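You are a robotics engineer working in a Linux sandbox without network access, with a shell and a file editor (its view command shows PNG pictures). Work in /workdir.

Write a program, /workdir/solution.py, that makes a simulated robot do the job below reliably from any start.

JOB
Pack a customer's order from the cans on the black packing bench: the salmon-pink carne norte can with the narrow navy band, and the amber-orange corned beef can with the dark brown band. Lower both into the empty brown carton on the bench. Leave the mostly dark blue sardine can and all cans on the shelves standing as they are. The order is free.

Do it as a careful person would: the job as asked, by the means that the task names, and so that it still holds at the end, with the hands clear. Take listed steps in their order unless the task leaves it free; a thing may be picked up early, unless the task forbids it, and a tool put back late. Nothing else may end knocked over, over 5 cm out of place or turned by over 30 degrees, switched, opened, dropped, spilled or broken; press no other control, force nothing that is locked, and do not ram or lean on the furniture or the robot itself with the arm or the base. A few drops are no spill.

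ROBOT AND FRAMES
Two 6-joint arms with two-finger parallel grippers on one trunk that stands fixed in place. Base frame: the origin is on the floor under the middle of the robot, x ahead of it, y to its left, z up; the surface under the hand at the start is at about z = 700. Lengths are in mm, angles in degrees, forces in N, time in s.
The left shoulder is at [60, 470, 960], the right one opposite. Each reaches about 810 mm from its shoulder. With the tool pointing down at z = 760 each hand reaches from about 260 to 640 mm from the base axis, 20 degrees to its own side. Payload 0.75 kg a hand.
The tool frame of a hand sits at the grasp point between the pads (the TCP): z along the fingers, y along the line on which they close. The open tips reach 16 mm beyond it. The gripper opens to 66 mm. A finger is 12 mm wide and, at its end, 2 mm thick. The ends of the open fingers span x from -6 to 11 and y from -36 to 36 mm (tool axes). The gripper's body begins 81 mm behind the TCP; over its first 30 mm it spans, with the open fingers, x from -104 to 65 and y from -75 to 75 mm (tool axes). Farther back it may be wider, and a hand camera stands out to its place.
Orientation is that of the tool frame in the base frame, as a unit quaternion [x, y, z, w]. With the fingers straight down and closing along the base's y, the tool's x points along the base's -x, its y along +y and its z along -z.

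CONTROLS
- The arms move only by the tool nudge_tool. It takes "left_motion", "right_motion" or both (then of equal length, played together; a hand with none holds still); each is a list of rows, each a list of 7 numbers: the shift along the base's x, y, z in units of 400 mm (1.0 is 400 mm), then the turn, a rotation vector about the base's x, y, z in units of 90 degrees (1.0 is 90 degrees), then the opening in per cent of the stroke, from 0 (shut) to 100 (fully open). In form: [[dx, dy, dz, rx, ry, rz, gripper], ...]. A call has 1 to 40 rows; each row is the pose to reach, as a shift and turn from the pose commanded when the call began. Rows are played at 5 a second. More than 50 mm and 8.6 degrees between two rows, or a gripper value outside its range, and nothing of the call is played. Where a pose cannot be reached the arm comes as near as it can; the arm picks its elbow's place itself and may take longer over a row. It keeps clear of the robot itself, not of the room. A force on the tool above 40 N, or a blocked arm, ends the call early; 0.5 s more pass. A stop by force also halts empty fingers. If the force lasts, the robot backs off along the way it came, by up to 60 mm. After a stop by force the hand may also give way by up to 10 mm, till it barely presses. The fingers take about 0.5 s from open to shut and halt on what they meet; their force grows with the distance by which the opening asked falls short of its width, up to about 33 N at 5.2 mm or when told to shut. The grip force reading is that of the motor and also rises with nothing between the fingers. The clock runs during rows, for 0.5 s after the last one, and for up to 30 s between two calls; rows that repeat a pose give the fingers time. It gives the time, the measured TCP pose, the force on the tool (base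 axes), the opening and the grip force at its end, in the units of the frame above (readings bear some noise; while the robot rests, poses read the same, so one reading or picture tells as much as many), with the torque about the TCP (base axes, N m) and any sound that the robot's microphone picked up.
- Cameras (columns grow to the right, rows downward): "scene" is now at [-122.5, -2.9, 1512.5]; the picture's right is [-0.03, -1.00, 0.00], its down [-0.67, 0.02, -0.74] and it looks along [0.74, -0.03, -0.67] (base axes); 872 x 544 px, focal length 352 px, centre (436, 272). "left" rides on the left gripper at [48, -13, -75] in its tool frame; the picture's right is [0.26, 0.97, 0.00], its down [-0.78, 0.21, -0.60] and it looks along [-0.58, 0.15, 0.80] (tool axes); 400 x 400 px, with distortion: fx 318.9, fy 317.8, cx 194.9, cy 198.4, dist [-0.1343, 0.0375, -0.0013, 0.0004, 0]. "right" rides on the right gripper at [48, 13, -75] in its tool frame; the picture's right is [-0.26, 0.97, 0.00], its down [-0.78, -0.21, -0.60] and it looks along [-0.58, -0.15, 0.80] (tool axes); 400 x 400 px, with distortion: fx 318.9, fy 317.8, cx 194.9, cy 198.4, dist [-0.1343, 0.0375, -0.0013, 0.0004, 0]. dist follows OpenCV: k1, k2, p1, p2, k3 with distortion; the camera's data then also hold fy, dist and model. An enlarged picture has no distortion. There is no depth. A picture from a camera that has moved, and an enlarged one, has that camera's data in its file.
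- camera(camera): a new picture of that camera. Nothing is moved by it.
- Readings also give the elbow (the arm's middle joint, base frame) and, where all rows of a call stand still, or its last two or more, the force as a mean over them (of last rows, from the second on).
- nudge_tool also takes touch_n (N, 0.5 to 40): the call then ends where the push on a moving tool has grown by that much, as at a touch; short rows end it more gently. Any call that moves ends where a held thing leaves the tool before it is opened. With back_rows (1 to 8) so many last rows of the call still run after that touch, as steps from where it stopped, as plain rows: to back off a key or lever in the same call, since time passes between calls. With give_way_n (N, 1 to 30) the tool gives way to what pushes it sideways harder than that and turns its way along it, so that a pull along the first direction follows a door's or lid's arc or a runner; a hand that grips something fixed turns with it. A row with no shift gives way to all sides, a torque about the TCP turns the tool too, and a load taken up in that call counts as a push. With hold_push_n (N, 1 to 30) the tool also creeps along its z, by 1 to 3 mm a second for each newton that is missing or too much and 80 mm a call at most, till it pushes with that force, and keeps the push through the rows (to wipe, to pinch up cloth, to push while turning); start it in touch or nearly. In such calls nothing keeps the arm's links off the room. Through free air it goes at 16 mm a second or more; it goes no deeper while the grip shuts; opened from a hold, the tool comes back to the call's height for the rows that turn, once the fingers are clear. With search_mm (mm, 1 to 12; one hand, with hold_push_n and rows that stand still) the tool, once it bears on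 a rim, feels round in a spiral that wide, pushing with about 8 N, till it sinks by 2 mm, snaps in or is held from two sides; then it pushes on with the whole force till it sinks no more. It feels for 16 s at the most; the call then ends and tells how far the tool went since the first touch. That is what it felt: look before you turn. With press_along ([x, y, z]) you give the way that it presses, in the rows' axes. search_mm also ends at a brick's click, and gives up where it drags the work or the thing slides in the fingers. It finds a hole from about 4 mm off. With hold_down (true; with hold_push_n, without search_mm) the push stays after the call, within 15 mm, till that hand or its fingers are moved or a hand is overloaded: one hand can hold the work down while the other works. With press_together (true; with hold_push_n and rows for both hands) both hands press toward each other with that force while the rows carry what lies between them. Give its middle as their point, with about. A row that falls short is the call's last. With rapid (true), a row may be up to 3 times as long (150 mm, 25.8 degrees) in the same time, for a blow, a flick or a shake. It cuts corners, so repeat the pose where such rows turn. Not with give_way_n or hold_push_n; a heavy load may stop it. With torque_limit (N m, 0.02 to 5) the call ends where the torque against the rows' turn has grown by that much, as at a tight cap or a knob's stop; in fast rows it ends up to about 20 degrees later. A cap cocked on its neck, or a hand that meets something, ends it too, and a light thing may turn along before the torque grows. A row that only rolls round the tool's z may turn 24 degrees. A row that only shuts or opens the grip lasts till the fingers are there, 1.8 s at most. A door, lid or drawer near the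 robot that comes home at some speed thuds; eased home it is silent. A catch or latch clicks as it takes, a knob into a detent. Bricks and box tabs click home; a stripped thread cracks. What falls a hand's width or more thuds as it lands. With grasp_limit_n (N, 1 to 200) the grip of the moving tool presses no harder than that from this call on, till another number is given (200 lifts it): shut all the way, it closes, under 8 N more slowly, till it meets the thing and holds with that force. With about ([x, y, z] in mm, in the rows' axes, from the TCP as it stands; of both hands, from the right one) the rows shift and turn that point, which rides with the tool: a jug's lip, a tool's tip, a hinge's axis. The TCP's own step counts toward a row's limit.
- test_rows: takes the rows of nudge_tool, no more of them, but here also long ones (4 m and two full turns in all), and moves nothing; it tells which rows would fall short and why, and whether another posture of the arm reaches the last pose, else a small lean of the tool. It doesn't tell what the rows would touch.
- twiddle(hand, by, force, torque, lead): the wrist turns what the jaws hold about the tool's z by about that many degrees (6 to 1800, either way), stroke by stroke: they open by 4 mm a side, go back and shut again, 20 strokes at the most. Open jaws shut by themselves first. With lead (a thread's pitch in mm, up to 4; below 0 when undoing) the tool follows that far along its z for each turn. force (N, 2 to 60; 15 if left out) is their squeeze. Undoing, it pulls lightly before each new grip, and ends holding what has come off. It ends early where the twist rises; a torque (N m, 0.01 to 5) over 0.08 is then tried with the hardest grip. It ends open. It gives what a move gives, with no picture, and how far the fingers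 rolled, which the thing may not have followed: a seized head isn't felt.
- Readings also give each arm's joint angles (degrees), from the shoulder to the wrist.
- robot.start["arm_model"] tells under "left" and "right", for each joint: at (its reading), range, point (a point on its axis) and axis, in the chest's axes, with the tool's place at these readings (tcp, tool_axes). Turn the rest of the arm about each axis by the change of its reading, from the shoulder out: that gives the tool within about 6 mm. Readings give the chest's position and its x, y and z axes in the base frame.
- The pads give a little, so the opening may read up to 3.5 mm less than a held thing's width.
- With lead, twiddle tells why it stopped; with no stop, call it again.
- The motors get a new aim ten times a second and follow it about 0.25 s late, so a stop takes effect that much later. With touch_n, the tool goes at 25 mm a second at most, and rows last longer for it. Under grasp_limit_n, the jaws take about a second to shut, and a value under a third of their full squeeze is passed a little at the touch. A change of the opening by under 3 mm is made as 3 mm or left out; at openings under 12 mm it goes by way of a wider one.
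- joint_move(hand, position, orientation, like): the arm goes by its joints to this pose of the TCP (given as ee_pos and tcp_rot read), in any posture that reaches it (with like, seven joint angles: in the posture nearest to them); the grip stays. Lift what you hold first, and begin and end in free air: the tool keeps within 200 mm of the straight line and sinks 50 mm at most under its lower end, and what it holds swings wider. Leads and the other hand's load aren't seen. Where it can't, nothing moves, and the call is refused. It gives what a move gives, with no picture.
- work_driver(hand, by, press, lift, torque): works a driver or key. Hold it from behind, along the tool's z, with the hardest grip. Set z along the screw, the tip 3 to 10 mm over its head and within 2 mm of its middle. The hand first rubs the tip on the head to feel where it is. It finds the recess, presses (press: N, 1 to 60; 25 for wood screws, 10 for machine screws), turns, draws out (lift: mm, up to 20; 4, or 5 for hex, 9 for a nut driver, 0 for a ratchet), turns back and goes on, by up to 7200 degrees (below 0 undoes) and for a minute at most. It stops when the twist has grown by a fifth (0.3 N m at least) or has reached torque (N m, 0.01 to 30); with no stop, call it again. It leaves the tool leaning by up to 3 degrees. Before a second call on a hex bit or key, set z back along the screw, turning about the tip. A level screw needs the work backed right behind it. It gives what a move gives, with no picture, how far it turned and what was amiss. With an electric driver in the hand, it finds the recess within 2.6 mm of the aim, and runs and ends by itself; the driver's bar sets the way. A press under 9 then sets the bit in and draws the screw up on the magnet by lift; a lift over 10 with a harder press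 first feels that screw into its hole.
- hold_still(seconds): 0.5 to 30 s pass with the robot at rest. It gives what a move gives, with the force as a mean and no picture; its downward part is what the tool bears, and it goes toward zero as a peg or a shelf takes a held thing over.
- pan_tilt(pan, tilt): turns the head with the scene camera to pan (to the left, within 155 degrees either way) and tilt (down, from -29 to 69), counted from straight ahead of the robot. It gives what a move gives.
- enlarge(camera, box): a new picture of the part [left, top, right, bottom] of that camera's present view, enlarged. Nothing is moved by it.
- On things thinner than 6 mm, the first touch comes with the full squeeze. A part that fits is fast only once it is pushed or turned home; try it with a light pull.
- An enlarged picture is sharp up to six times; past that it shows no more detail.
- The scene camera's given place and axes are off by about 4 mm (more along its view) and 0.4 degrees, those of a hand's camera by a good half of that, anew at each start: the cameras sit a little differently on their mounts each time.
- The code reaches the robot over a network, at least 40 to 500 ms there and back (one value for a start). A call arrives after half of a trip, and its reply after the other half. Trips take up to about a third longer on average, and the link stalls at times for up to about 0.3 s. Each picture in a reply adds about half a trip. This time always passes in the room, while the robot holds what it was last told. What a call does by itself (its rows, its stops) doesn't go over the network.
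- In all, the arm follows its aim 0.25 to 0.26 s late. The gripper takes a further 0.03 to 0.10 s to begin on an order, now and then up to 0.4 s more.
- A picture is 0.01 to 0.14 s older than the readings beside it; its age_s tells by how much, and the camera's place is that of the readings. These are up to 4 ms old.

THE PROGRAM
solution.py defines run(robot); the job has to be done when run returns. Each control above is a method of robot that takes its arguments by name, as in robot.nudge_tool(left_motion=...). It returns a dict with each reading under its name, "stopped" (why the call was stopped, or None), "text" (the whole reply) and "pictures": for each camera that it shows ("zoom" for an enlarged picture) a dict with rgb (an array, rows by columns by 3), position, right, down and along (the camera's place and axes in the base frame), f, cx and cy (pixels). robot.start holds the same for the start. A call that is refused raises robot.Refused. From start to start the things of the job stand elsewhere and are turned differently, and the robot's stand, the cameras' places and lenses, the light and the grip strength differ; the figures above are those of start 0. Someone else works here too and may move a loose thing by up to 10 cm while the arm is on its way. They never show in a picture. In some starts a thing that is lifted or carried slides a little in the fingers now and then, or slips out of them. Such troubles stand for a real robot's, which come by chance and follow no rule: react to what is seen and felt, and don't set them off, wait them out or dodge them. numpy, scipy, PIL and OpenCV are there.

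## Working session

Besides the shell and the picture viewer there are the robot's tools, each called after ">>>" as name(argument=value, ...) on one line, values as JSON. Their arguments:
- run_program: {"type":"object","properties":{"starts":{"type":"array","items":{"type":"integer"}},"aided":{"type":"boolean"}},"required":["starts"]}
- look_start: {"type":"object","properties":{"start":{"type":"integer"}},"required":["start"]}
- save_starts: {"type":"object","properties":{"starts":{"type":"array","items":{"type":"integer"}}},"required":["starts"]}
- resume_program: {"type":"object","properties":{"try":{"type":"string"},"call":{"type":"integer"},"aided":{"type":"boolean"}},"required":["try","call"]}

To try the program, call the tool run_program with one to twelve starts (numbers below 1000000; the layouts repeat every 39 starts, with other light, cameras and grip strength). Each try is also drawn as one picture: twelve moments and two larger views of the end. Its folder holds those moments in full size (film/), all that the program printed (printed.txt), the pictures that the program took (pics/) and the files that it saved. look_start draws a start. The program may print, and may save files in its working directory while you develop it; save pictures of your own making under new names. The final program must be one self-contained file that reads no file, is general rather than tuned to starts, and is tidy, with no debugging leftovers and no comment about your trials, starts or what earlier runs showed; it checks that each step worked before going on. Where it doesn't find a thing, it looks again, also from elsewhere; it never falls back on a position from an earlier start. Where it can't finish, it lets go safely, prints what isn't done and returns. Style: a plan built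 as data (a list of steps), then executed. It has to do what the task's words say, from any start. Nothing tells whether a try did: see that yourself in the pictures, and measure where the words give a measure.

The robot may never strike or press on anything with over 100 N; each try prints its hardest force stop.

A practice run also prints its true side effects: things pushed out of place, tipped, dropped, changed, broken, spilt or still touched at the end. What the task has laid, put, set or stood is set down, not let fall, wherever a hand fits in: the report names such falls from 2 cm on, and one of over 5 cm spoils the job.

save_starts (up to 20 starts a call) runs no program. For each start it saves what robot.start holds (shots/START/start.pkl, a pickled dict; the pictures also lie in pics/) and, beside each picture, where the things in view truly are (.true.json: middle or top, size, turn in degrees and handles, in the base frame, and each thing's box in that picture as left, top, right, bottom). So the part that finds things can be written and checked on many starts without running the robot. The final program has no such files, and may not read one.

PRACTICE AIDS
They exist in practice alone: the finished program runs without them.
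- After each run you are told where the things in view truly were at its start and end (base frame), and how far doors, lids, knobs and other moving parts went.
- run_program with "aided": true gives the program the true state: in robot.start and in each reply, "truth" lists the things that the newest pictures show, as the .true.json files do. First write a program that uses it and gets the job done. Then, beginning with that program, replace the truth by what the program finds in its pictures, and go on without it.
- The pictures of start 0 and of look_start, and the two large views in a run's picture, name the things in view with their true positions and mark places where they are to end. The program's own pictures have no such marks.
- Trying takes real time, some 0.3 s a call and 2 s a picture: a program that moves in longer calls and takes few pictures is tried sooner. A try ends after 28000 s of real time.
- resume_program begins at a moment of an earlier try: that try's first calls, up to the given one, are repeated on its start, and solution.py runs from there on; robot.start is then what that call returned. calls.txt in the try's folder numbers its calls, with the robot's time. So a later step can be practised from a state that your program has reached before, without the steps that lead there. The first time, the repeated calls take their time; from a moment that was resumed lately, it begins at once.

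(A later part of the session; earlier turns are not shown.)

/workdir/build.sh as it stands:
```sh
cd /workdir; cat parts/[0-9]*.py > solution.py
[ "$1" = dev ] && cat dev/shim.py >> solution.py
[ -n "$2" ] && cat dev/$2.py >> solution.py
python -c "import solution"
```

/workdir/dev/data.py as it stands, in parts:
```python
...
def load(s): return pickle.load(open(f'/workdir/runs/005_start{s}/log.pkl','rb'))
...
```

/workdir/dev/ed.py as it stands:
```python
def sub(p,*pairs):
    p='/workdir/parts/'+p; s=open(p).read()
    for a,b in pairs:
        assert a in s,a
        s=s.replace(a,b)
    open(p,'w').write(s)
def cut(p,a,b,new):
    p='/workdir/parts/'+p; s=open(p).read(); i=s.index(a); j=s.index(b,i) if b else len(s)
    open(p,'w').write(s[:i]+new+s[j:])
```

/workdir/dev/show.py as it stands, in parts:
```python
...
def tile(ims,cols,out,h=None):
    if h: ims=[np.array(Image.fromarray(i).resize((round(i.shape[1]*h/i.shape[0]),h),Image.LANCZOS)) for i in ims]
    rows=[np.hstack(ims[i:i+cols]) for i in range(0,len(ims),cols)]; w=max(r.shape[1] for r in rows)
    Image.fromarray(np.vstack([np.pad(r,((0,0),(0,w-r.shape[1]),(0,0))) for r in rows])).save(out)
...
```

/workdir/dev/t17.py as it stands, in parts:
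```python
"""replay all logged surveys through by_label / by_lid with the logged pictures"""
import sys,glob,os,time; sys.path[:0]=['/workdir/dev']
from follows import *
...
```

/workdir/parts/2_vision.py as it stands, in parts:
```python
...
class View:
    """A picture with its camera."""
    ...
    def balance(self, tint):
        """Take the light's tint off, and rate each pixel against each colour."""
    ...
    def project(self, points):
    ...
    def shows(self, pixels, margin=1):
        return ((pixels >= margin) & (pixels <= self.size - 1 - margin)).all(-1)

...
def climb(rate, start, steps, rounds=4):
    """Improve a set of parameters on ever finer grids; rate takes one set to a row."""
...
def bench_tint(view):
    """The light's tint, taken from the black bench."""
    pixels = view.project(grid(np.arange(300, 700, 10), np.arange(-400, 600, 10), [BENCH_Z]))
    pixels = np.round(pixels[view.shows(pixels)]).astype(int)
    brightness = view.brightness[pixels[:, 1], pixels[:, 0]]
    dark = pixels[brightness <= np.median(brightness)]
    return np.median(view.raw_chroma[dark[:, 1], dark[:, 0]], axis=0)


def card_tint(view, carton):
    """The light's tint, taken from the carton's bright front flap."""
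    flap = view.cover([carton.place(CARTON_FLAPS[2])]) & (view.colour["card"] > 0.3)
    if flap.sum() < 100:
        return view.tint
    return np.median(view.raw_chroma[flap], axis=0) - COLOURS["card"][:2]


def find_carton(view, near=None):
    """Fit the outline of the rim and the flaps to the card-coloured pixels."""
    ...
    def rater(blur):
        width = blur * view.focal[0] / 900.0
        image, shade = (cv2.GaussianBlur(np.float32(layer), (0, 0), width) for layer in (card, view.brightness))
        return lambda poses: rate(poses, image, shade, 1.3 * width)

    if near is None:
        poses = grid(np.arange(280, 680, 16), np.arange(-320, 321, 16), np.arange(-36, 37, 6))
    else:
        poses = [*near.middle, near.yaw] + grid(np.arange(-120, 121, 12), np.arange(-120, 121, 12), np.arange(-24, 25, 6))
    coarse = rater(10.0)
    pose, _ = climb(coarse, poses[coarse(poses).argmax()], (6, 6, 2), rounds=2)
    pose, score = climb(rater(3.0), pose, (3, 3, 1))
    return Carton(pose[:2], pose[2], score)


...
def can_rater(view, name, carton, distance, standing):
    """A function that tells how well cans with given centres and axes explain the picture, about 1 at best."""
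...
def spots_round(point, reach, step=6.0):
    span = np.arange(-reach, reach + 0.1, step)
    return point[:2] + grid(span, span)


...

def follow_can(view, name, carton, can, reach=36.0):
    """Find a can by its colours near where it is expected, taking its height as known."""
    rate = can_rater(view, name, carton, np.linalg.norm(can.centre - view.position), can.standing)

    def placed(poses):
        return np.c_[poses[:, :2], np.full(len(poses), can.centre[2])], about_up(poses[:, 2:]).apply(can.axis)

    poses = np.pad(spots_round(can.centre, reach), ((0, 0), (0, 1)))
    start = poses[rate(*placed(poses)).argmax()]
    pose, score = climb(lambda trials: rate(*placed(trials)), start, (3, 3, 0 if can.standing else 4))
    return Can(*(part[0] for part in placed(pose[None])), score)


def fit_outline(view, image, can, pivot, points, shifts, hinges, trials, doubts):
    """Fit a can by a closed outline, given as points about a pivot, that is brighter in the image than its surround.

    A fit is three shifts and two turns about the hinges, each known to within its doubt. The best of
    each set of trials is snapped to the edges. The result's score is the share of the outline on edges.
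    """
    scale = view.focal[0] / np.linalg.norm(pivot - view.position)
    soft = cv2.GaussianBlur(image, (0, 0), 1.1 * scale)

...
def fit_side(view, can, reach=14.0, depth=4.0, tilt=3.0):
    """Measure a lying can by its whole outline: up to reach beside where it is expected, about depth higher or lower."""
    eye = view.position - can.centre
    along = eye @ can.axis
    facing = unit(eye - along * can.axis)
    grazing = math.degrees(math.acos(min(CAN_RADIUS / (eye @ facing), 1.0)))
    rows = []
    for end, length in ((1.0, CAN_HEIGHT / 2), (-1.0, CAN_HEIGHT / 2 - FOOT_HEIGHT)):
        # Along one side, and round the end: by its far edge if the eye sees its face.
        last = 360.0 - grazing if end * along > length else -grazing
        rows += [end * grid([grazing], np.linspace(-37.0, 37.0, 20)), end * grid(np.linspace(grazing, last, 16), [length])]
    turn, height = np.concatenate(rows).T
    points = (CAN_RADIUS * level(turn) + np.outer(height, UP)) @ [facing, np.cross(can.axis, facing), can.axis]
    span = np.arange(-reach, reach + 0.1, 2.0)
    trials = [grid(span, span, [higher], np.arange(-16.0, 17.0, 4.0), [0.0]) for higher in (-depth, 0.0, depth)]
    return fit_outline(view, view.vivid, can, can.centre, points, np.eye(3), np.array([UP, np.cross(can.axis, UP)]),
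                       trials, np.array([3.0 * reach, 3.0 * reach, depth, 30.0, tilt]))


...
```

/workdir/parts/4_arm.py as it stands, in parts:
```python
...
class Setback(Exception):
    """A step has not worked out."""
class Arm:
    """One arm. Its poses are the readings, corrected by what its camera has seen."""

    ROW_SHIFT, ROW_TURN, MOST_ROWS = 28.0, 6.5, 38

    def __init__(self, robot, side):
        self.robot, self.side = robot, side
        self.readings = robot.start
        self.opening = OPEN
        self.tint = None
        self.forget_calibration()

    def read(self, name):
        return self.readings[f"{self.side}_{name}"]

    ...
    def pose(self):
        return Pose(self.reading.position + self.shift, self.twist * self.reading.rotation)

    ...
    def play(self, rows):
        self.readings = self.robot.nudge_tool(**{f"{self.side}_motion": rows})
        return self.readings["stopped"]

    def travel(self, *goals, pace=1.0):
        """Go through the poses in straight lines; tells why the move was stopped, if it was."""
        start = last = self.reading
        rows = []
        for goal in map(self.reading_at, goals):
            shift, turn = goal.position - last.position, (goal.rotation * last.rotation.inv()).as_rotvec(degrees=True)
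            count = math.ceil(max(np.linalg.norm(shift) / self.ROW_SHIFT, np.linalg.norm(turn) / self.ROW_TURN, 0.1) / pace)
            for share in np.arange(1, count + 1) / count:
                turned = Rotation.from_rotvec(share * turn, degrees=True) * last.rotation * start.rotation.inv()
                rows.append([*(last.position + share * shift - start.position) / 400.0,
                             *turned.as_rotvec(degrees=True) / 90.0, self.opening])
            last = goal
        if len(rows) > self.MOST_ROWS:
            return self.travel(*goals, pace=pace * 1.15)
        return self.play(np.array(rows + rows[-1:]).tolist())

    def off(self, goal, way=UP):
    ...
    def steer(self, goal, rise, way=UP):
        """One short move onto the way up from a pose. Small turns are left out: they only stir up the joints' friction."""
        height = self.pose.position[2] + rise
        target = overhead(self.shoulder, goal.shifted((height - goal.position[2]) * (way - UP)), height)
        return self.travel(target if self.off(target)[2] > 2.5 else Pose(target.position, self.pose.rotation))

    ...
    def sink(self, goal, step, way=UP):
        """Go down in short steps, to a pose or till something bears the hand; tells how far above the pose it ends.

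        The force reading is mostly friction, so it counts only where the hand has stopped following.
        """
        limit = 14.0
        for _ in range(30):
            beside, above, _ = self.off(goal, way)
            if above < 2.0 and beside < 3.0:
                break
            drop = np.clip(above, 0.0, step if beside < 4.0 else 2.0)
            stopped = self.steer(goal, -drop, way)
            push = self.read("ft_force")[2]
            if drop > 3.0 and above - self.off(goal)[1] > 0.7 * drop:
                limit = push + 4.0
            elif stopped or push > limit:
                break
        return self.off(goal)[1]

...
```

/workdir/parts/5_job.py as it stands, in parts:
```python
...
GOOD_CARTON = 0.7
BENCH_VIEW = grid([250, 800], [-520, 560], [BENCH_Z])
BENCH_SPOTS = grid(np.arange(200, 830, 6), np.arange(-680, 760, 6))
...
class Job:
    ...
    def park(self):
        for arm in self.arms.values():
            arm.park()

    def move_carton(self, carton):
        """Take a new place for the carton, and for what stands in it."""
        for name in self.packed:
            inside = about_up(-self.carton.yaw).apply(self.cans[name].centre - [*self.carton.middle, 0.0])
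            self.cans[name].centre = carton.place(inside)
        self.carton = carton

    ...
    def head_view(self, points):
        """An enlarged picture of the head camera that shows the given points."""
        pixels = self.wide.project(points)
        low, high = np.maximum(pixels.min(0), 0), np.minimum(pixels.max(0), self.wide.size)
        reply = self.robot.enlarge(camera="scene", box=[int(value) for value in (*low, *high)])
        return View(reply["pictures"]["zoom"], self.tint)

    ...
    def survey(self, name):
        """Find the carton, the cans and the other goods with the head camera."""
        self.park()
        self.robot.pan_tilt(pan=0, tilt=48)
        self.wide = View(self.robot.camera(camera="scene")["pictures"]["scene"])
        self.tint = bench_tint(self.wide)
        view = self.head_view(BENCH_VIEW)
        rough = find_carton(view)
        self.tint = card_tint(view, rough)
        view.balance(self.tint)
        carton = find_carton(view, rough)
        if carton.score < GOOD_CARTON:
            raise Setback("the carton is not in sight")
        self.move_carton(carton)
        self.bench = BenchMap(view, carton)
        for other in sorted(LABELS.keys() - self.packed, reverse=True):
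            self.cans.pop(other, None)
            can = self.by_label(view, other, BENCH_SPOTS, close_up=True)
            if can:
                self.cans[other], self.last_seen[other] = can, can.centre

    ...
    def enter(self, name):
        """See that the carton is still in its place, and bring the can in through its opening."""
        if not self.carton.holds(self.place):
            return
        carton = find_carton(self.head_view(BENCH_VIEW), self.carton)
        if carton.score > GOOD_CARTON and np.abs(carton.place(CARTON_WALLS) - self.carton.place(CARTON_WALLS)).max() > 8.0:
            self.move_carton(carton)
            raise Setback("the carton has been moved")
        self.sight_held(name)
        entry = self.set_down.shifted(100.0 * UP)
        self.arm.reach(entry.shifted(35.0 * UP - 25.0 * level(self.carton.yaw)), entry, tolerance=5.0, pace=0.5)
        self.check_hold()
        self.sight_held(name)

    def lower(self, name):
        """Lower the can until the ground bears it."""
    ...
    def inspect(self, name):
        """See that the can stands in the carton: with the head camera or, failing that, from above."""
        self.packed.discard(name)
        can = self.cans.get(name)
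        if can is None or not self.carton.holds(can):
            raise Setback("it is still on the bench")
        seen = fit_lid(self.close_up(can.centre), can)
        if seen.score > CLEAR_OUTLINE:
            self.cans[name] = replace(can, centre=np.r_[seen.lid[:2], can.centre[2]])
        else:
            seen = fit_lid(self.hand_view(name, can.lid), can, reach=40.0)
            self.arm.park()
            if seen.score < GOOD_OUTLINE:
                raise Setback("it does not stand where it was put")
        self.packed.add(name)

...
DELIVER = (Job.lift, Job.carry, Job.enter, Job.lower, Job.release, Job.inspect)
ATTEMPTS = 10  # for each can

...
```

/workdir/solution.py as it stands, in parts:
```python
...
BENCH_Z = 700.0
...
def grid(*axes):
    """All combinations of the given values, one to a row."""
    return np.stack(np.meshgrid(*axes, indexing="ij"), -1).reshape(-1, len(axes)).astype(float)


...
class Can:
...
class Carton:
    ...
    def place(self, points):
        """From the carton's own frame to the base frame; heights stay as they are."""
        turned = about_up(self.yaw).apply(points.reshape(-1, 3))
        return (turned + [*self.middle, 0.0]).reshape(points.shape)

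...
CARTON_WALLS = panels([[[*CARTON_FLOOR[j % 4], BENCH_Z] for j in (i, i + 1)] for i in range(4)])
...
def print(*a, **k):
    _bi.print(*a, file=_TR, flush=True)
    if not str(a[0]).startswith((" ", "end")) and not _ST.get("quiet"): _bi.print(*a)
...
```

```bash
cd /workdir && rm -rf /tmp/parts_v3 && cp -r parts /tmp/parts_v3 && cat > /tmp/e6.py <<'EOF'
import sys; sys.path.insert(0,'/workdir/dev')
from ed import *
sub('4_arm.py',
('''                limit = push + 4.0''','''                limit = max(push, self.FRICTION) + 4.0'''),
('''    ROW_SHIFT, ROW_TURN, MOST_ROWS = 28.0, 6.5, 38
''','''    ROW_SHIFT, ROW_TURN, MOST_ROWS = 28.0, 6.5, 38
    FRICTION = 3.0  # the upward force, in N, that is read as a rule while the hand sinks through free air
'''),
('''        if len(rows) > self.MOST_ROWS:
            return self.travel(*goals, pace=pace * 1.15)
        return self.play(np.array(rows + rows[-1:]).tolist())
''','''        if len(rows) <= self.MOST_ROWS:
            return self.play(np.array(rows + rows[-1:]).tolist())
        if len(goals) > 1:
            return self.travel(goals[0], pace=pace) or self.travel(*goals[1:], pace=pace)
        return self.travel(*goals, pace=pace * 1.15)
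'''))
cut('2_vision.py','def follow_can','def fit_outline','''def follow_can(view, name, carton, can, reach=36.0):
    """Find an upright can by its colours near where it is expected, taking its height and tilt as known."""
    rate = can_rater(view, name, carton, np.linalg.norm(can.centre - view.position), standing=True)

    def rate_upright(centres):
        return rate(centres, np.tile(can.axis, (len(centres), 1)))

    centres = np.pad(spots_round(can.centre, reach), ((0, 0), (0, 1)), constant_values=can.centre[2])
    centre, score = climb(rate_upright, centres[rate_upright(centres).argmax()], (3, 3, 0))
    return Can(centre, can.axis, score)


''')
cut('5_job.py','''        self.park()
        self.robot.pan_tilt''','''        self.move_carton(carton)
        self.bench''','''        self.park()
        for pan, tilt in HEAD_POSES:
            self.robot.pan_tilt(pan=pan, tilt=tilt)
            self.wide = View(self.robot.camera(camera="scene")["pictures"]["scene"])
            self.tint = bench_tint(self.wide)
            view = self.head_view(BENCH_VIEW)
            rough = find_carton(view)
            self.tint = card_tint(view, rough)
            view.balance(self.tint)
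            carton = find_carton(view, rough)
            if carton.score > GOOD_CARTON:
                break
        else:
            raise Setback("the carton is not in sight")
''')
sub('5_job.py',
('''BENCH_VIEW = grid''','''HEAD_POSES = ((0, 48), (15, 42), (-15, 54))  # pan and tilt
BENCH_VIEW = grid'''),
('"it is still on the bench"','"it is not in the carton yet"'),
('ATTEMPTS = 10 ','ATTEMPTS = 12 '))
EOF
python /tmp/e6.py && sh build.sh && awk 'length>120{print FILENAME": "FNR": "length}' parts/*.py; python -m pyflakes solution.py 2>&1 | head; python - <<'EOF'
import re,ast
s=open('/workdir/solution.py').read(); t=ast.parse(s)
names=[n.name for n in ast.walk(t) if isinstance(n,(ast.FunctionDef,ast.ClassDef))]+[x.id for n in t.body if isinstance(n,ast.Assign) for tg in n.targets for x in ast.walk(tg) if isinstance(x,ast.Name)]
print([n for n in names if len(re.findall(r'\b'+n+r'\b',s))<2])
print([a for a in set(re.findall(r'self\.(\w+)',s)) if len(re.findall(r'\.'+a+r'\b|\b'+a+r'\b',s))<2])
EOF
cat > dev/t18.py <<'EOF'
import sys,glob,pickle; sys.path.insert(0,'/workdir')
from solution import *
np.set_printoptions(suppress=True,precision=2,linewidth=200)
for d in sorted(glob.glob('/workdir/runs/'+sys.argv[1])):
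    L=pickle.load(open(d+'/log.pkl','rb')); out=d[-11:]
    for side in ('left','right'):
        V=[View(r['pictures'][side]) for st,n,k,r in L if n=='camera' and k['camera']==side]
        n=[v.shows(v.project(grid(np.arange(300, 700, 10), np.arange(-400, 600, 10), [BENCH_Z]))).sum() for v in V[:3]]
        out+=' | %s n%s %s'%(side[0],n[0],' '.join(str(bench_tint(v)) for v in V[:3]))
    print(out)
EOF
python dev/t18.py '022*' 2>&1 | tail -12
```

```text
parts/2_vision.py: 134: 122
parts/2_vision.py: 376: 121
parts/2_vision.py: 385: 123
parts/4_arm.py: 74: 124
parts/4_arm.py: 94: 123
parts/5_job.py: 272: 123
python3.13: No module named pyflakes
['run']
[]
022_start41 | l n2647 [ 0.02 -0.03] [ 0.01 -0.02] [ 0.01 -0.02] | r n331 [ 0.04 -0.03] [ 0.04 -0.03] [ 0.04 -0.04]
022_start52 | l n1434 [-0.   -0.02] [-0.01 -0.02] [-0.01 -0.02] | r n2717 [ 0.04 -0.08] [ 0.03 -0.07] [ 0.03 -0.08]
022_start53 | l n2335 [ 0.02 -0.01] [ 0.01 -0.  ] [ 0.04 -0.03] | r n311 [ 0.02 -0.03] [ 0.02 -0.03] [ 0.01 -0.02]
022_start54 | l n214 [-0.01 -0.01] [-0.03 -0.  ] [-0.02  0.  ] | r n160 [-0.03  0.02] [-0.02  0.01] [-0.02  0.02]
022_start55 | l n1516 [ 0.07 -0.08] [ 0.06 -0.09] [ 0.06 -0.09] | r n257 [ 0.02 -0.05] [ 0.02 -0.05] [ 0.02 -0.05]
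022_start56 | l n749 [ 0.06 -0.06] [ 0.06 -0.06] [ 0.09 -0.1 ] | r n346 [-0.03 -0.01] [-0.04 -0.01] [-0.04 -0.01]
022_start57 | l n1158 [0.02 0.02] [0.01 0.02] [0.02 0.02] | r n410 [0.02 0.  ] [0.01 0.01] [0.01 0.01]
022_start58 | l n505 [0.05 0.01] [0.04 0.02] [0.05 0.01] | r n322 [0.04 0.  ] [ 0.04 -0.  ] [ 0.04 -0.  ]
022_start79 | l n2500 [-0.05  0.03] [-0.04  0.01] [-0.03 -0.02] | r n2109 [-0.08  0.06] [-0.08  0.04] [-0.08  0.05]
022_start81 | l n529 [ 0.1  -0.02] [ 0.09 -0.01] [ 0.09 -0.01] | r n205 [0.02 0.02] [0.02 0.02] [0.03 0.02]
022_start87 | l n1996 [0.02 0.05] [0.01 0.05] [0.01 0.05] | r n472 [0.02 0.05] [0.02 0.06] [0.02 0.06]
022_start89 | l n1801 [ 0.06 -0.01] [ 0.04 -0.  ] [ 0.04 -0.  ] | r n254 [ 0.03 -0.03] [ 0.06 -0.08] [ 0.05 -0.08]
```

```bash
cd /workdir && cat > /tmp/e7.py <<'EOF'
import sys; sys.path.insert(0,'/workdir/dev')
from ed import *
sub('2_vision.py',
('''    pixels = np.round(pixels[view.shows(pixels)]).astype(int)
''','''    pixels = np.round(pixels[view.shows(pixels)]).astype(int)
    if len(pixels) < 50:
        return view.tint
'''),
('''        poses = [*near.middle, near.yaw] + grid(np.arange(-120, 121, 12), np.arange(-120, 121, 12), np.arange(-24, 25, 6))
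''','''        span = np.arange(-120, 121, 12)
        poses = [*near.middle, near.yaw] + grid(span, span, np.arange(-24, 25, 6))
'''),
('''    """Measure a lying can by its whole outline: up to reach beside where it is expected, about depth higher or lower."""''',
 '''    """Measure a lying can by its outline: up to reach beside where it is expected, about depth higher or lower."""'''),
('''        rows += [end * grid([grazing], np.linspace(-37.0, 37.0, 20)), end * grid(np.linspace(grazing, last, 16), [length])]
''','''        rows.append(end * grid([grazing], np.linspace(-37.0, 37.0, 20)))
        rows.append(end * grid(np.linspace(grazing, last, 16), [length]))
'''))
sub('4_arm.py',
('''            count = math.ceil(max(np.linalg.norm(shift) / self.ROW_SHIFT, np.linalg.norm(turn) / self.ROW_TURN, 0.1) / pace)
''','''            length = max(np.linalg.norm(shift) / self.ROW_SHIFT, np.linalg.norm(turn) / self.ROW_TURN, 0.1)
            count = math.ceil(length / pace)
'''),
('''        """One short move onto the way up from a pose. Small turns are left out: they only stir up the joints' friction."""''',
 '''        """One short move onto the way up from a pose, without small turns: they only stir up the joints' friction."""'''))
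sub('5_job.py',
('''        if carton.score > GOOD_CARTON and np.abs(carton.place(CARTON_WALLS) - self.carton.place(CARTON_WALLS)).max() > 8.0:
''','''        moved = np.abs(carton.place(CARTON_WALLS) - self.carton.place(CARTON_WALLS)).max()
        if carton.score > GOOD_CARTON and moved > 8.0:
'''))
EOF
python /tmp/e7.py && sh build.sh && awk 'length>120{print FILENAME": "FNR": "length}' parts/*.py; grep -n -B3 -A3 "^# ------" solution.py | sed -n 20,80p; sed -n 140,156p parts/2_vision.py; sh build.sh dev
```

```text
81:# -------------------------------------------------------------------- geometry
82-
83-
84-def unit(vector):
--
198-        return Can(self.position + self.rotation.apply(can.centre), self.rotation.apply(can.axis), can.score)
199-
200-
201:# ---------------------------------------------------------------------- seeing
202-
203-class View:
204-    """A picture with its camera."""
--
624-    return sorted(found, key=lambda can: -can.score)
625-
626-
627:# -------------------------------------------------------------------- planning
628-
629-AMPLE = 32.0  # more clearance than this is of no further use
630-OUT_OF_REACH = 60.0  # a pose with this much strain is not tried
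--
862-    return next((height for height in heights if room.distance(points + (height - 20.0) * UP).min() >= 24.0), CARRY_Z)
863-
864-
865:# ---------------------------------------------------------------------- moving
866-
867-OPEN, SHUT = 100.0, 0.0
868-
--
1034-            self.travel(*self.swing(rest))
1035-
1036-
1037:# --------------------------------------------------------------------- the job
1038-
1039-SURE, LIKELY = 0.4, 0.22  # scores at which a label is taken as found, or as worth a closer look
1040-GOOD_OUTLINE, CLEAR_OUTLINE = 0.5, 0.75  # shares of a lid's outline
--
1369-            arm.park()
1370-
1371-
1372:# -------------------------------------------------------------------- the plan
1373-
1374-FETCH = (Job.survey, Job.search, Job.choose_grip, Job.take_aim, Job.line_up, Job.grasp)
1375-DELIVER = (Job.lift, Job.carry, Job.enter, Job.lower, Job.release, Job.inspect)
    pose, score = climb(rater(3.0), pose, (3, 3, 1))
    return Carton(pose[:2], pose[2], score)


class BenchMap:
    """Where the bench is, and how high other cartons with their goods rise on it."""

    CELL = 4.0
    CORNER = np.array([60.0, -780.0])
    SHAPE = (230, 410)

    def __init__(self, view, carton):
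        cells = np.c_[grid(*map(np.arange, self.SHAPE)) * self.CELL + self.CORNER, np.zeros(np.prod(self.SHAPE))]
        cells = cells.reshape(*self.SHAPE, 3)
        packing = cv2.dilate(np.uint8(view.cover(carton.place(CARTON_PANELS))), np.ones((9, 9), np.uint8))

        def seen(image, height):
```

```bash
cd /workdir && python - <<'EOF'
import sys; sys.path.insert(0,'/workdir/dev')
from ed import *
sub('2_vision.py',('seeing\n\nclass View','seeing\n\n\nclass View'))
EOF
sh build.sh dev && echo built
```

```text
built
```

>>> run_program(starts=[78,80,82,83,84,85,86,88,90,91,92,93])

```text
start 78: the program ran to its end; ended at 164 s after 126 calls; force stops 0; side effects: none; picture: runs/023_start78/film.png
truly, at the start (base frame, mm): carne norte can middle [550.0, 268.0, 744.0], turned 37.0 degrees; can carton top [436.0, -26.0, 704.0], turned -90.0 degrees; corned beef can middle [510.0, -379.0, 744.0], turned -7.0 degrees; can carton front flap middle [317.0, -34.0, 833.0], turned to 252.0 degrees (shut 0.0, open 130.0); can carton right flap middle [440.0, -217.0, 838.0], turned to 232.0 degrees (shut 0.0, open 130.0); can carton left flap middle [411.0, 162.0, 833.0], turned to 245.0 degrees (shut 0.0, open 130.0); can carton back flap middle [524.0, -6.0, 835.0], turned to 245.0 degrees (shut 0.0, open 130.0); can carton middle [414.0, -40.0, 786.0], turned -90.0 degrees
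truly, at the end (base frame, mm): carne norte can middle [452.0, 27.0, 748.0], turned 40.0 degrees; can carton top [437.0, -26.0, 704.0], turned -90.0 degrees; corned beef can middle [457.0, -90.0, 748.0], turned -58.0 degrees
truly, parts that move: can carton front flap turns from 0 (shut) to 130 (open) degrees: 252 at the start, 252 to 252 on the way, 252 at the end; can carton right flap turns from 0 (shut) to 130 (open) degrees: 232 at the start, 232 to 232 on the way, 232 at the end; can carton left flap turns from 0 (shut) to 130 (open) degrees: 245 at the start, 245 to 245 on the way, 245 at the end; can carton back flap turns from 0 (shut) to 130 (open) degrees: 245 at the start, 245 to 245 on the way, 245 at the end; snack carton front flap turns from 0 (shut) to 130 (open) degrees: 250 at the start, 250 to 250 on the way, 250 at the end; snack carton right flap turns from 0 (shut) to 130 (open) degrees: 184 at the start, 184 to 184 on the way, 184 at the end
The carne norte can: it is no longer where it was.
The carne norte can stands in the carton.
The corned beef can stands in the carton.

start 80: the program ran to its end; ended at 417 s after 320 calls; force stops 0; side effects: none; picture: runs/023_start80/film.png
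truly, at the start (base frame, mm): carne norte can middle [525.0, 224.0, 744.0], turned -93.0 degrees; can carton top [436.0, -26.0, 704.0], turned -90.0 degrees; corned beef can middle [637.0, -336.0, 744.0], turned -92.0 degrees; can carton front flap middle [317.0, -34.0, 833.0], turned to 252.0 degrees (shut 0.0, open 130.0); can carton left flap middle [411.0, 162.0, 833.0], turned to 245.0 degrees (shut 0.0, open 130.0); can carton right flap middle [440.0, -217.0, 838.0], turned to 232.0 degrees (shut 0.0, open 130.0); can carton back flap middle [524.0, -6.0, 835.0], turned to 245.0 degrees (shut 0.0, open 130.0); can carton middle [414.0, -40.0, 786.0], turned -90.0 degrees
truly, at the end (base frame, mm): carne norte can middle [442.0, 32.0, 748.0], turned -9.0 degrees; can carton top [437.0, -26.0, 704.0], turned -90.0 degrees; corned beef can middle [455.0, -66.0, 748.0], turned 22.0 degrees
truly, parts that move: can carton front flap turns from 0 (shut) to 130 (open) degrees: 252 at the start, 252 to 252 on the way, 252 at the end; can carton left flap turns from 0 (shut) to 130 (open) degrees: 245 at the start, 245 to 245 on the way, 245 at the end; can carton right flap turns from 0 (shut) to 130 (open) degrees: 232 at the start, 232 to 232 on the way, 232 at the end; can carton back flap turns from 0 (shut) to 130 (open) degrees: 245 at the start, 245 to 245 on the way, 245 at the end; snack carton front flap turns from 0 (shut) to 130 (open) degrees: 250 at the start, 250 to 250 on the way, 250 at the end; snack carton left flap turns from 0 (shut) to 130 (open) degrees: 250 at the start, 250 to 250 on the way, 250 at the end; snack carton right flap turns from 0 (shut) to 130 (open) degrees: 184 at the start, 184 to 184 on the way, 184 at the end
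The corned beef can: it has slipped out of the fingers.
The corned beef can: it is not in the carton yet.
The corned beef can: it has slipped out of the fingers.
The corned beef can: it has slipped out of the fingers.
The corned beef can: it has slipped out of the fingers.
The corned beef can: it is not in the carton yet.
The carne norte can stands in the carton.
The corned beef can stands in the carton.

start 82: the program ran to its end; ended at 145 s after 105 calls; force stops 0; side effects: none; picture: runs/023_start82/film.png
truly, at the start (base frame, mm): carne norte can middle [517.0, 317.0, 744.0], turned 32.0 degrees; can carton top [436.0, -27.0, 704.0], turned -90.0 degrees; corned beef can middle [629.0, -335.0, 744.0], turned 100.0 degrees; can carton right flap middle [440.0, -218.0, 838.0], turned to 232.0 degrees (shut 0.0, open 130.0); can carton front flap middle [317.0, -35.0, 833.0], turned to 252.0 degrees (shut 0.0, open 130.0); can carton left flap middle [411.0, 162.0, 833.0], turned to 245.0 degrees (shut 0.0, open 130.0); can carton back flap middle [524.0, -6.0, 835.0], turned to 245.0 degrees (shut 0.0, open 130.0); can carton middle [414.0, -40.0, 786.0], turned -90.0 degrees
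truly, at the end (base frame, mm): carne norte can middle [433.0, 31.0, 748.0], turned -21.0 degrees; can carton top [437.0, -27.0, 704.0], turned -90.0 degrees; corned beef can middle [445.0, -86.0, 748.0], turned 98.0 degrees
truly, parts that move: can carton right flap turns from 0 (shut) to 130 (open) degrees: 232 at the start, 232 to 232 on the way, 232 at the end; can carton front flap turns from 0 (shut) to 130 (open) degrees: 252 at the start, 252 to 252 on the way, 252 at the end; can carton left flap turns from 0 (shut) to 130 (open) degrees: 245 at the start, 245 to 245 on the way, 245 at the end; can carton back flap turns from 0 (shut) to 130 (open) degrees: 245 at the start, 245 to 245 on the way, 245 at the end; snack carton front flap turns from 0 (shut) to 130 (open) degrees: 250 at the start, 250 to 250 on the way, 250 at the end; snack carton left flap turns from 0 (shut) to 130 (open) degrees: 250 at the start, 250 to 250 on the way, 250 at the end; snack carton right flap turns from 0 (shut) to 130 (open) degrees: 184 at the start, 184 to 184 on the way, 184 at the end
The carne norte can stands in the carton.
The corned beef can stands in the carton.

start 83: the program ran to its end; ended at 249 s after 179 calls; force stops 0; side effects: none; picture: runs/023_start83/film.png
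truly, at the start (base frame, mm): carne norte can middle [616.0, 224.0, 744.0], turned 14.0 degrees; can carton top [436.0, -26.0, 704.0], turned -90.0 degrees; corned beef can middle [652.0, -340.0, 744.0], turned -179.0 degrees; can carton front flap middle [317.0, -34.0, 833.0], turned to 252.0 degrees (shut 0.0, open 130.0); can carton right flap middle [440.0, -217.0, 838.0], turned to 232.0 degrees (shut 0.0, open 130.0); can carton back flap middle [524.0, -6.0, 835.0], turned to 245.0 degrees (shut 0.0, open 130.0); can carton middle [414.0, -40.0, 786.0], turned -90.0 degrees; can carton left flap middle [411.0, 162.0, 833.0], turned to 245.0 degrees (shut 0.0, open 130.0); marker pen middle [580.0, 650.0, 709.0], turned -65.0 degrees
truly, at the end (base frame, mm): carne norte can middle [447.0, 30.0, 748.0], turned 2.0 degrees; can carton top [437.0, -26.0, 704.0], turned -90.0 degrees; corned beef can middle [450.0, -86.0, 748.0], turned 62.0 degrees
truly, parts that move: can carton front flap turns from 0 (shut) to 130 (open) degrees: 252 at the start, 252 to 252 on the way, 252 at the end; can carton right flap turns from 0 (shut) to 130 (open) degrees: 232 at the start, 232 to 232 on the way, 232 at the end; can carton back flap turns from 0 (shut) to 130 (open) degrees: 245 at the start, 245 to 245 on the way, 245 at the end; can carton left flap turns from 0 (shut) to 130 (open) degrees: 245 at the start, 245 to 245 on the way, 245 at the end; snack carton front flap turns from 0 (shut) to 130 (open) degrees: 250 at the start, 250 to 250 on the way, 250 at the end; snack carton right flap turns from 0 (shut) to 130 (open) degrees: 184 at the start, 184 to 184 on the way, 184 at the end
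The corned beef can: it has slipped out of the fingers.
The corned beef can: it is not in the carton yet.
The carne norte can stands in the carton.
The corned beef can stands in the carton.

start 84: the program ran to its end; ended at 155 s after 110 calls; force stops 0; side effects: none; picture: runs/023_start84/film.png
truly, at the start (base frame, mm): carne norte can middle [538.0, 215.0, 744.0], turned 168.0 degrees; can carton top [386.0, -26.0, 704.0], turned -90.0 degrees; corned beef can middle [534.0, -288.0, 744.0], turned -87.0 degrees; can carton left flap middle [361.0, 162.0, 833.0], turned to 245.0 degrees (shut 0.0, open 130.0); can carton front flap middle [267.0, -34.0, 833.0], turned to 252.0 degrees (shut 0.0, open 130.0); can carton right flap middle [390.0, -217.0, 838.0], turned to 232.0 degrees (shut 0.0, open 130.0); can carton back flap middle [474.0, -6.0, 835.0], turned to 245.0 degrees (shut 0.0, open 130.0); can carton middle [364.0, -40.0, 786.0], turned -90.0 degrees
truly, at the end (base frame, mm): carne norte can middle [407.0, 32.0, 748.0], turned -140.0 degrees; corned beef can middle [396.0, -87.0, 748.0], turned -114.0 degrees
truly, parts that move: can carton left flap turns from 0 (shut) to 130 (open) degrees: 245 at the start, 245 to 245 on the way, 245 at the end; can carton front flap turns from 0 (shut) to 130 (open) degrees: 252 at the start, 252 to 252 on the way, 252 at the end; can carton right flap turns from 0 (shut) to 130 (open) degrees: 232 at the start, 232 to 232 on the way, 232 at the end; can carton back flap turns from 0 (shut) to 130 (open) degrees: 245 at the start, 245 to 245 on the way, 245 at the end; snack carton front flap turns from 0 (shut) to 130 (open) degrees: 250 at the start, 250 to 250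 on the way, 250 at the end; snack carton right flap turns from 0 (shut) to 130 (open) degrees: 184 at the start, 184 to 184 on the way, 184 at the end
The carne norte can stands in the carton.
The corned beef can stands in the carton.

start 85: the program ran to its end; ended at 164 s after 108 calls; force stops 0; side effects: none; picture: runs/023_start85/film.png
truly, at the start (base frame, mm): carne norte can middle [492.0, 318.0, 744.0], turned -45.0 degrees; can carton top [386.0, -27.0, 704.0], turned -90.0 degrees; corned beef can middle [570.0, -363.0, 744.0], turned -42.0 degrees; can carton right flap middle [390.0, -218.0, 838.0], turned to 232.0 degrees (shut 0.0, open 130.0); can carton left flap middle [361.0, 162.0, 833.0], turned to 245.0 degrees (shut 0.0, open 130.0); can carton front flap middle [267.0, -35.0, 833.0], turned to 252.0 degrees (shut 0.0, open 130.0); can carton back flap middle [474.0, -6.0, 835.0], turned to 245.0 degrees (shut 0.0, open 130.0); can carton middle [364.0, -40.0, 786.0], turned -90.0 degrees; corn chip bag middle [698.0, 195.0, 887.0], turned 101.0 degrees; snack carton front flap middle [616.0, 293.0, 792.0], turned to 250.0 degrees (shut 0.0, open 130.0); cheese puff bag middle [681.0, 288.0, 877.0], turned -97.0 degrees; corn chip bag middle [696.0, 205.0, 846.0], turned 90.0 degrees
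truly, at the end (base frame, mm): carne norte can middle [389.0, 30.0, 748.0], turned -25.0 degrees; can carton top [387.0, -27.0, 704.0], turned -90.0 degrees; corned beef can middle [398.0, -70.0, 748.0], turned -59.0 degrees
truly, parts that move: can carton right flap turns from 0 (shut) to 130 (open) degrees: 232 at the start, 232 to 232 on the way, 232 at the end; can carton left flap turns from 0 (shut) to 130 (open) degrees: 245 at the start, 245 to 245 on the way, 245 at the end; can carton front flap turns from 0 (shut) to 130 (open) degrees: 252 at the start, 252 to 252 on the way, 252 at the end; can carton back flap turns from 0 (shut) to 130 (open) degrees: 245 at the start, 245 to 245.1 on the way, 245.1 at the end; snack carton front flap turns from 0 (shut) to 130 (open) degrees: 250 at the start, 250 to 250 on the way, 250 at the end; snack carton left flap turns from 0 (shut) to 130 (open) degrees: 250 at the start, 250 to 250 on the way, 250 at the end; snack carton right flap turns from 0 (shut) to 130 (open) degrees: 184 at the start, 184 to 184 on the way, 184 at the end
The carne norte can stands in the carton.
The corned beef can stands in the carton.

start 86: the program ran to its end; ended at 593 s after 339 calls; force stops 0; side effects: none; picture: runs/023_start86/film.png
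truly, at the start (base frame, mm): carne norte can middle [633.0, 309.0, 744.0], turned 140.0 degrees; can carton top [486.0, -27.0, 704.0], turned -90.0 degrees; corned beef can middle [644.0, -322.0, 744.0], turned 29.0 degrees; can carton front flap middle [367.0, -35.0, 833.0], turned to 252.0 degrees (shut 0.0, open 130.0); can carton right flap middle [490.0, -218.0, 838.0], turned to 232.0 degrees (shut 0.0, open 130.0); can carton middle [464.0, -40.0, 786.0], turned -90.0 degrees; can carton back flap middle [574.0, -6.0, 835.0], turned to 245.0 degrees (shut 0.0, open 130.0); can carton left flap middle [461.0, 162.0, 833.0], turned to 245.0 degrees (shut 0.0, open 130.0)
truly, at the end (base frame, mm): carne norte can middle [486.0, 28.0, 748.0], turned 130.0 degrees; can carton top [487.0, -27.0, 704.0], turned -90.0 degrees; corned beef can middle [506.0, -89.0, 748.0], turned 21.0 degrees
truly, parts that move: can carton front flap turns from 0 (shut) to 130 (open) degrees: 252 at the start, 252 to 252 on the way, 252 at the end; can carton right flap turns from 0 (shut) to 130 (open) degrees: 232 at the start, 232 to 232 on the way, 232 at the end; can carton back flap turns from 0 (shut) to 130 (open) degrees: 245 at the start, 245 to 245 on the way, 245 at the end; can carton left flap turns from 0 (shut) to 130 (open) degrees: 245 at the start, 245 to 245 on the way, 245 at the end; snack carton front flap turns from 0 (shut) to 130 (open) degrees: 250 at the start, 250 to 250 on the way, 250 at the end; snack carton left flap turns from 0 (shut) to 130 (open) degrees: 250 at the start, 250 to 250 on the way, 250 at the end; snack carton right flap turns from 0 (shut) to 130 (open) degrees: 184 at the start, 184 to 184 on the way, 184 at the end
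The carne norte can: it has slipped out of the fingers.
The carne norte can: it has slipped out of the fingers.
The carne norte can: it has slipped out of the fingers.
The carne norte can: it is not in the carton yet.
The carne norte can: it has slipped out of the fingers.
The carne norte can: it has slipped out of the fingers.
The carne norte can: it is not in the carton yet.
The carne norte can stands in the carton.
The corned beef can stands in the carton.

start 88: the program ran to its end; ended at 215 s after 126 calls; force stops 0; side effects: none; picture: runs/023_start88/film.png
truly, at the start (base frame, mm): carne norte can middle [469.0, 322.0, 744.0], turned -95.0 degrees; can carton top [386.0, -26.0, 704.0], turned -90.0 degrees; corned beef can middle [553.0, -277.0, 744.0], turned -76.0 degrees; can carton left flap middle [361.0, 162.0, 833.0], turned to 245.0 degrees (shut 0.0, open 130.0); can carton right flap middle [390.0, -217.0, 838.0], turned to 232.0 degrees (shut 0.0, open 130.0); can carton front flap middle [267.0, -34.0, 833.0], turned to 252.0 degrees (shut 0.0, open 130.0); can carton back flap middle [474.0, -6.0, 835.0], turned to 245.0 degrees (shut 0.0, open 130.0); can carton middle [364.0, -40.0, 786.0], turned -90.0 degrees; corn chip bag middle [698.0, 195.0, 887.0], turned 101.0 degrees; snack carton front flap middle [616.0, 293.0, 792.0], turned to 250.0 degrees (shut 0.0, open 130.0); cheese puff bag middle [681.0, 288.0, 877.0], turned -97.0 degrees; corn chip bag middle [696.0, 205.0, 846.0], turned 90.0 degrees
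truly, at the end (base frame, mm): carne norte can middle [392.0, 32.0, 748.0], turned -134.0 degrees; can carton top [387.0, -26.0, 704.0], turned -90.0 degrees; corned beef can middle [402.0, -74.0, 748.0], turned -132.0 degrees
truly, parts that move: can carton left flap turns from 0 (shut) to 130 (open) degrees: 245 at the start, 245 to 245 on the way, 245 at the end; can carton right flap turns from 0 (shut) to 130 (open) degrees: 232 at the start, 232 to 232 on the way, 232 at the end; can carton front flap turns from 0 (shut) to 130 (open) degrees: 252 at the start, 252 to 252 on the way, 252 at the end; can carton back flap turns from 0 (shut) to 130 (open) degrees: 245 at the start, 245 to 245 on the way, 245 at the end; snack carton front flap turns from 0 (shut) to 130 (open) degrees: 250 at the start, 250 to 250 on the way, 250 at the end; snack carton left flap turns from 0 (shut) to 130 (open) degrees: 250 at the start, 250 to 250 on the way, 250 at the end; snack carton right flap turns from 0 (shut) to 130 (open) degrees: 184 at the start, 184 to 184 on the way, 184 at the end
The corned beef can: it is no longer where it was.
The carne norte can stands in the carton.
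The corned beef can stands in the carton.

start 90: the program ran to its end; ended at 150 s after 108 calls; force stops 0; side effects: none; picture: runs/023_start90/film.png
truly, at the start (base frame, mm): carne norte can middle [588.0, 324.0, 744.0], turned 118.0 degrees; corned beef can middle [566.0, -278.0, 744.0], turned 180.0 degrees; can carton front flap middle [367.0, -34.0, 833.0], turned to 252.0 degrees (shut 0.0, open 130.0); can carton right flap middle [490.0, -217.0, 838.0], turned to 232.0 degrees (shut 0.0, open 130.0); can carton middle [464.0, -40.0, 786.0], turned -90.0 degrees; can carton back flap middle [574.0, -6.0, 835.0], turned to 245.0 degrees (shut 0.0, open 130.0); can carton left flap middle [461.0, 162.0, 833.0], turned to 245.0 degrees (shut 0.0, open 130.0)
truly, at the end (base frame, mm): carne norte can middle [488.0, 25.0, 748.0], turned 55.0 degrees; can carton top [487.0, -26.0, 704.0], turned -90.0 degrees; corned beef can middle [511.0, -86.0, 748.0], turned 93.0 degrees
truly, parts that move: can carton front flap turns from 0 (shut) to 130 (open) degrees: 252 at the start, 252 to 252 on the way, 252 at the end; can carton right flap turns from 0 (shut) to 130 (open) degrees: 232 at the start, 232 to 232 on the way, 232 at the end; can carton back flap turns from 0 (shut) to 130 (open) degrees: 245 at the start, 245 to 245 on the way, 245 at the end; can carton left flap turns from 0 (shut) to 130 (open) degrees: 245 at the start, 245 to 245 on the way, 245 at the end; snack carton front flap turns from 0 (shut) to 130 (open) degrees: 250 at the start, 250 to 250 on the way, 250 at the end; snack carton left flap turns from 0 (shut) to 130 (open) degrees: 250 at the start, 250 to 250 on the way, 250 at the end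; snack carton right flap turns from 0 (shut) to 130 (open) degrees: 184 at the start, 184 to 184 on the way, 184 at the end
The carne norte can stands in the carton.
The corned beef can stands in the carton.

start 91: the program ran to its end; ended at 149 s after 108 calls; force stops 0; side effects: none; picture: runs/023_start91/film.png
truly, at the start (base frame, mm): carne norte can middle [581.0, 206.0, 744.0], turned 163.0 degrees; can carton top [436.0, -27.0, 704.0], turned -90.0 degrees; corned beef can middle [549.0, -282.0, 744.0], turned 176.0 degrees; can carton front flap middle [317.0, -35.0, 833.0], turned to 252.0 degrees (shut 0.0, open 130.0); can carton right flap middle [440.0, -218.0, 838.0], turned to 232.0 degrees (shut 0.0, open 130.0); can carton back flap middle [524.0, -6.0, 835.0], turned to 245.0 degrees (shut 0.0, open 130.0); can carton middle [414.0, -40.0, 786.0], turned -90.0 degrees; marker pen middle [580.0, 650.0, 709.0], turned -65.0 degrees; can carton left flap middle [411.0, 162.0, 833.0], turned to 245.0 degrees (shut 0.0, open 130.0)
truly, at the end (base frame, mm): carne norte can middle [452.0, 27.0, 748.0], turned -136.0 degrees; can carton top [437.0, -27.0, 704.0], turned -90.0 degrees; corned beef can middle [458.0, -74.0, 748.0], turned 111.0 degrees
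truly, parts that move: can carton front flap turns from 0 (shut) to 130 (open) degrees: 252 at the start, 252 to 252 on the way, 252 at the end; can carton right flap turns from 0 (shut) to 130 (open) degrees: 232 at the start, 232 to 232 on the way, 232 at the end; can carton back flap turns from 0 (shut) to 130 (open) degrees: 245 at the start, 245 to 245 on the way, 245 at the end; can carton left flap turns from 0 (shut) to 130 (open) degrees: 245 at the start, 245 to 245 on the way, 245 at the end; snack carton front flap turns from 0 (shut) to 130 (open) degrees: 250 at the start, 250 to 250 on the way, 250 at the end; snack carton right flap turns from 0 (shut) to 130 (open) degrees: 184 at the start, 184 to 184 on the way, 184 at the end
The carne norte can stands in the carton.
The corned beef can stands in the carton.

start 92: the program ran to its end; ended at 160 s after 107 calls; force stops 0; side effects: none; picture: runs/023_start92/film.png
truly, at the start (base frame, mm): carne norte can middle [480.0, 251.0, 744.0], turned 131.0 degrees; can carton top [386.0, -26.0, 704.0], turned -90.0 degrees; corned beef can middle [538.0, -372.0, 744.0], turned 113.0 degrees; can carton left flap middle [361.0, 162.0, 833.0], turned to 245.0 degrees (shut 0.0, open 130.0); can carton right flap middle [390.0, -217.0, 838.0], turned to 232.0 degrees (shut 0.0, open 130.0); can carton front flap middle [267.0, -34.0, 833.0], turned to 252.0 degrees (shut 0.0, open 130.0); can carton back flap middle [474.0, -6.0, 835.0], turned to 245.0 degrees (shut 0.0, open 130.0); can carton middle [364.0, -40.0, 786.0], turned -90.0 degrees; corn chip bag middle [698.0, 195.0, 887.0], turned 101.0 degrees; snack carton front flap middle [616.0, 293.0, 792.0], turned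 to 250.0 degrees (shut 0.0, open 130.0); cheese puff bag middle [681.0, 288.0, 877.0], turned -97.0 degrees; corn chip bag middle [696.0, 205.0, 846.0], turned 90.0 degrees
truly, at the end (base frame, mm): carne norte can middle [385.0, 33.0, 748.0], turned 156.0 degrees; can carton top [387.0, -26.0, 704.0], turned -90.0 degrees; corned beef can middle [396.0, -95.0, 748.0], turned 143.0 degrees; tomato sardine can middle [500.0, 430.0, 744.0], turned -90.0 degrees
truly, parts that move: can carton left flap turns from 0 (shut) to 130 (open) degrees: 245 at the start, 245 to 245 on the way, 245 at the end; can carton right flap turns from 0 (shut) to 130 (open) degrees: 232 at the start, 232 to 232 on the way, 232 at the end; can carton front flap turns from 0 (shut) to 130 (open) degrees: 252 at the start, 252 to 252 on the way, 252 at the end; can carton back flap turns from 0 (shut) to 130 (open) degrees: 245 at the start, 245 to 245 on the way, 245 at the end; snack carton front flap turns from 0 (shut) to 130 (open) degrees: 250 at the start, 250 to 250 on the way, 250 at the end; snack carton left flap turns from 0 (shut) to 130 (open) degrees: 250 at the start, 250 to 250 on the way, 250 at the end; snack carton right flap turns from 0 (shut) to 130 (open) degrees: 184 at the start, 184 to 184 on the way, 184 at the end
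The carne norte can stands in the carton.
The corned beef can stands in the carton.

start 93: the program ran to its end; ended at 185 s after 106 calls; force stops 0; side effects: none; picture: runs/023_start93/film.png
truly, at the start (base frame, mm): carne norte can middle [656.0, 187.0, 744.0], turned -142.0 degrees; corned beef can middle [649.0, -352.0, 744.0], turned 4.0 degrees; can carton front flap middle [367.0, -84.0, 833.0], turned to 252.0 degrees (shut 0.0, open 130.0); can carton right flap middle [490.0, -267.0, 838.0], turned to 232.0 degrees (shut 0.0, open 130.0); marker pen middle [630.0, 600.0, 709.0], turned -65.0 degrees; can carton middle [464.0, -90.0, 786.0], turned -90.0 degrees; can carton back flap middle [574.0, -56.0, 835.0], turned to 245.0 degrees (shut 0.0, open 130.0)
truly, at the end (base frame, mm): carne norte can middle [509.0, -36.0, 748.0], turned -147.0 degrees; can carton top [487.0, -76.0, 704.0], turned -90.0 degrees; corned beef can middle [479.0, -121.0, 748.0], turned 39.0 degrees
truly, parts that move: can carton front flap turns from 0 (shut) to 130 (open) degrees: 252 at the start, 252 to 252 on the way, 252 at the end; can carton right flap turns from 0 (shut) to 130 (open) degrees: 232 at the start, 232 to 232 on the way, 232 at the end; can carton back flap turns from 0 (shut) to 130 (open) degrees: 245 at the start, 245 to 245 on the way, 245 at the end; can carton left flap turns from 0 (shut) to 130 (open) degrees: 245 at the start, 245 to 245 on the way, 245 at the end; snack carton front flap turns from 0 (shut) to 130 (open) degrees: 250 at the start, 250 to 250 on the way, 250 at the end; snack carton left flap turns from 0 (shut) to 130 (open) degrees: 250 at the start, 250 to 250 on the way, 250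 at the end; snack carton right flap turns from 0 (shut) to 130 (open) degrees: 184 at the start, 184 to 184 on the way, 184 at the end
The carne norte can stands in the carton.
The corned beef can stands in the carton.
```

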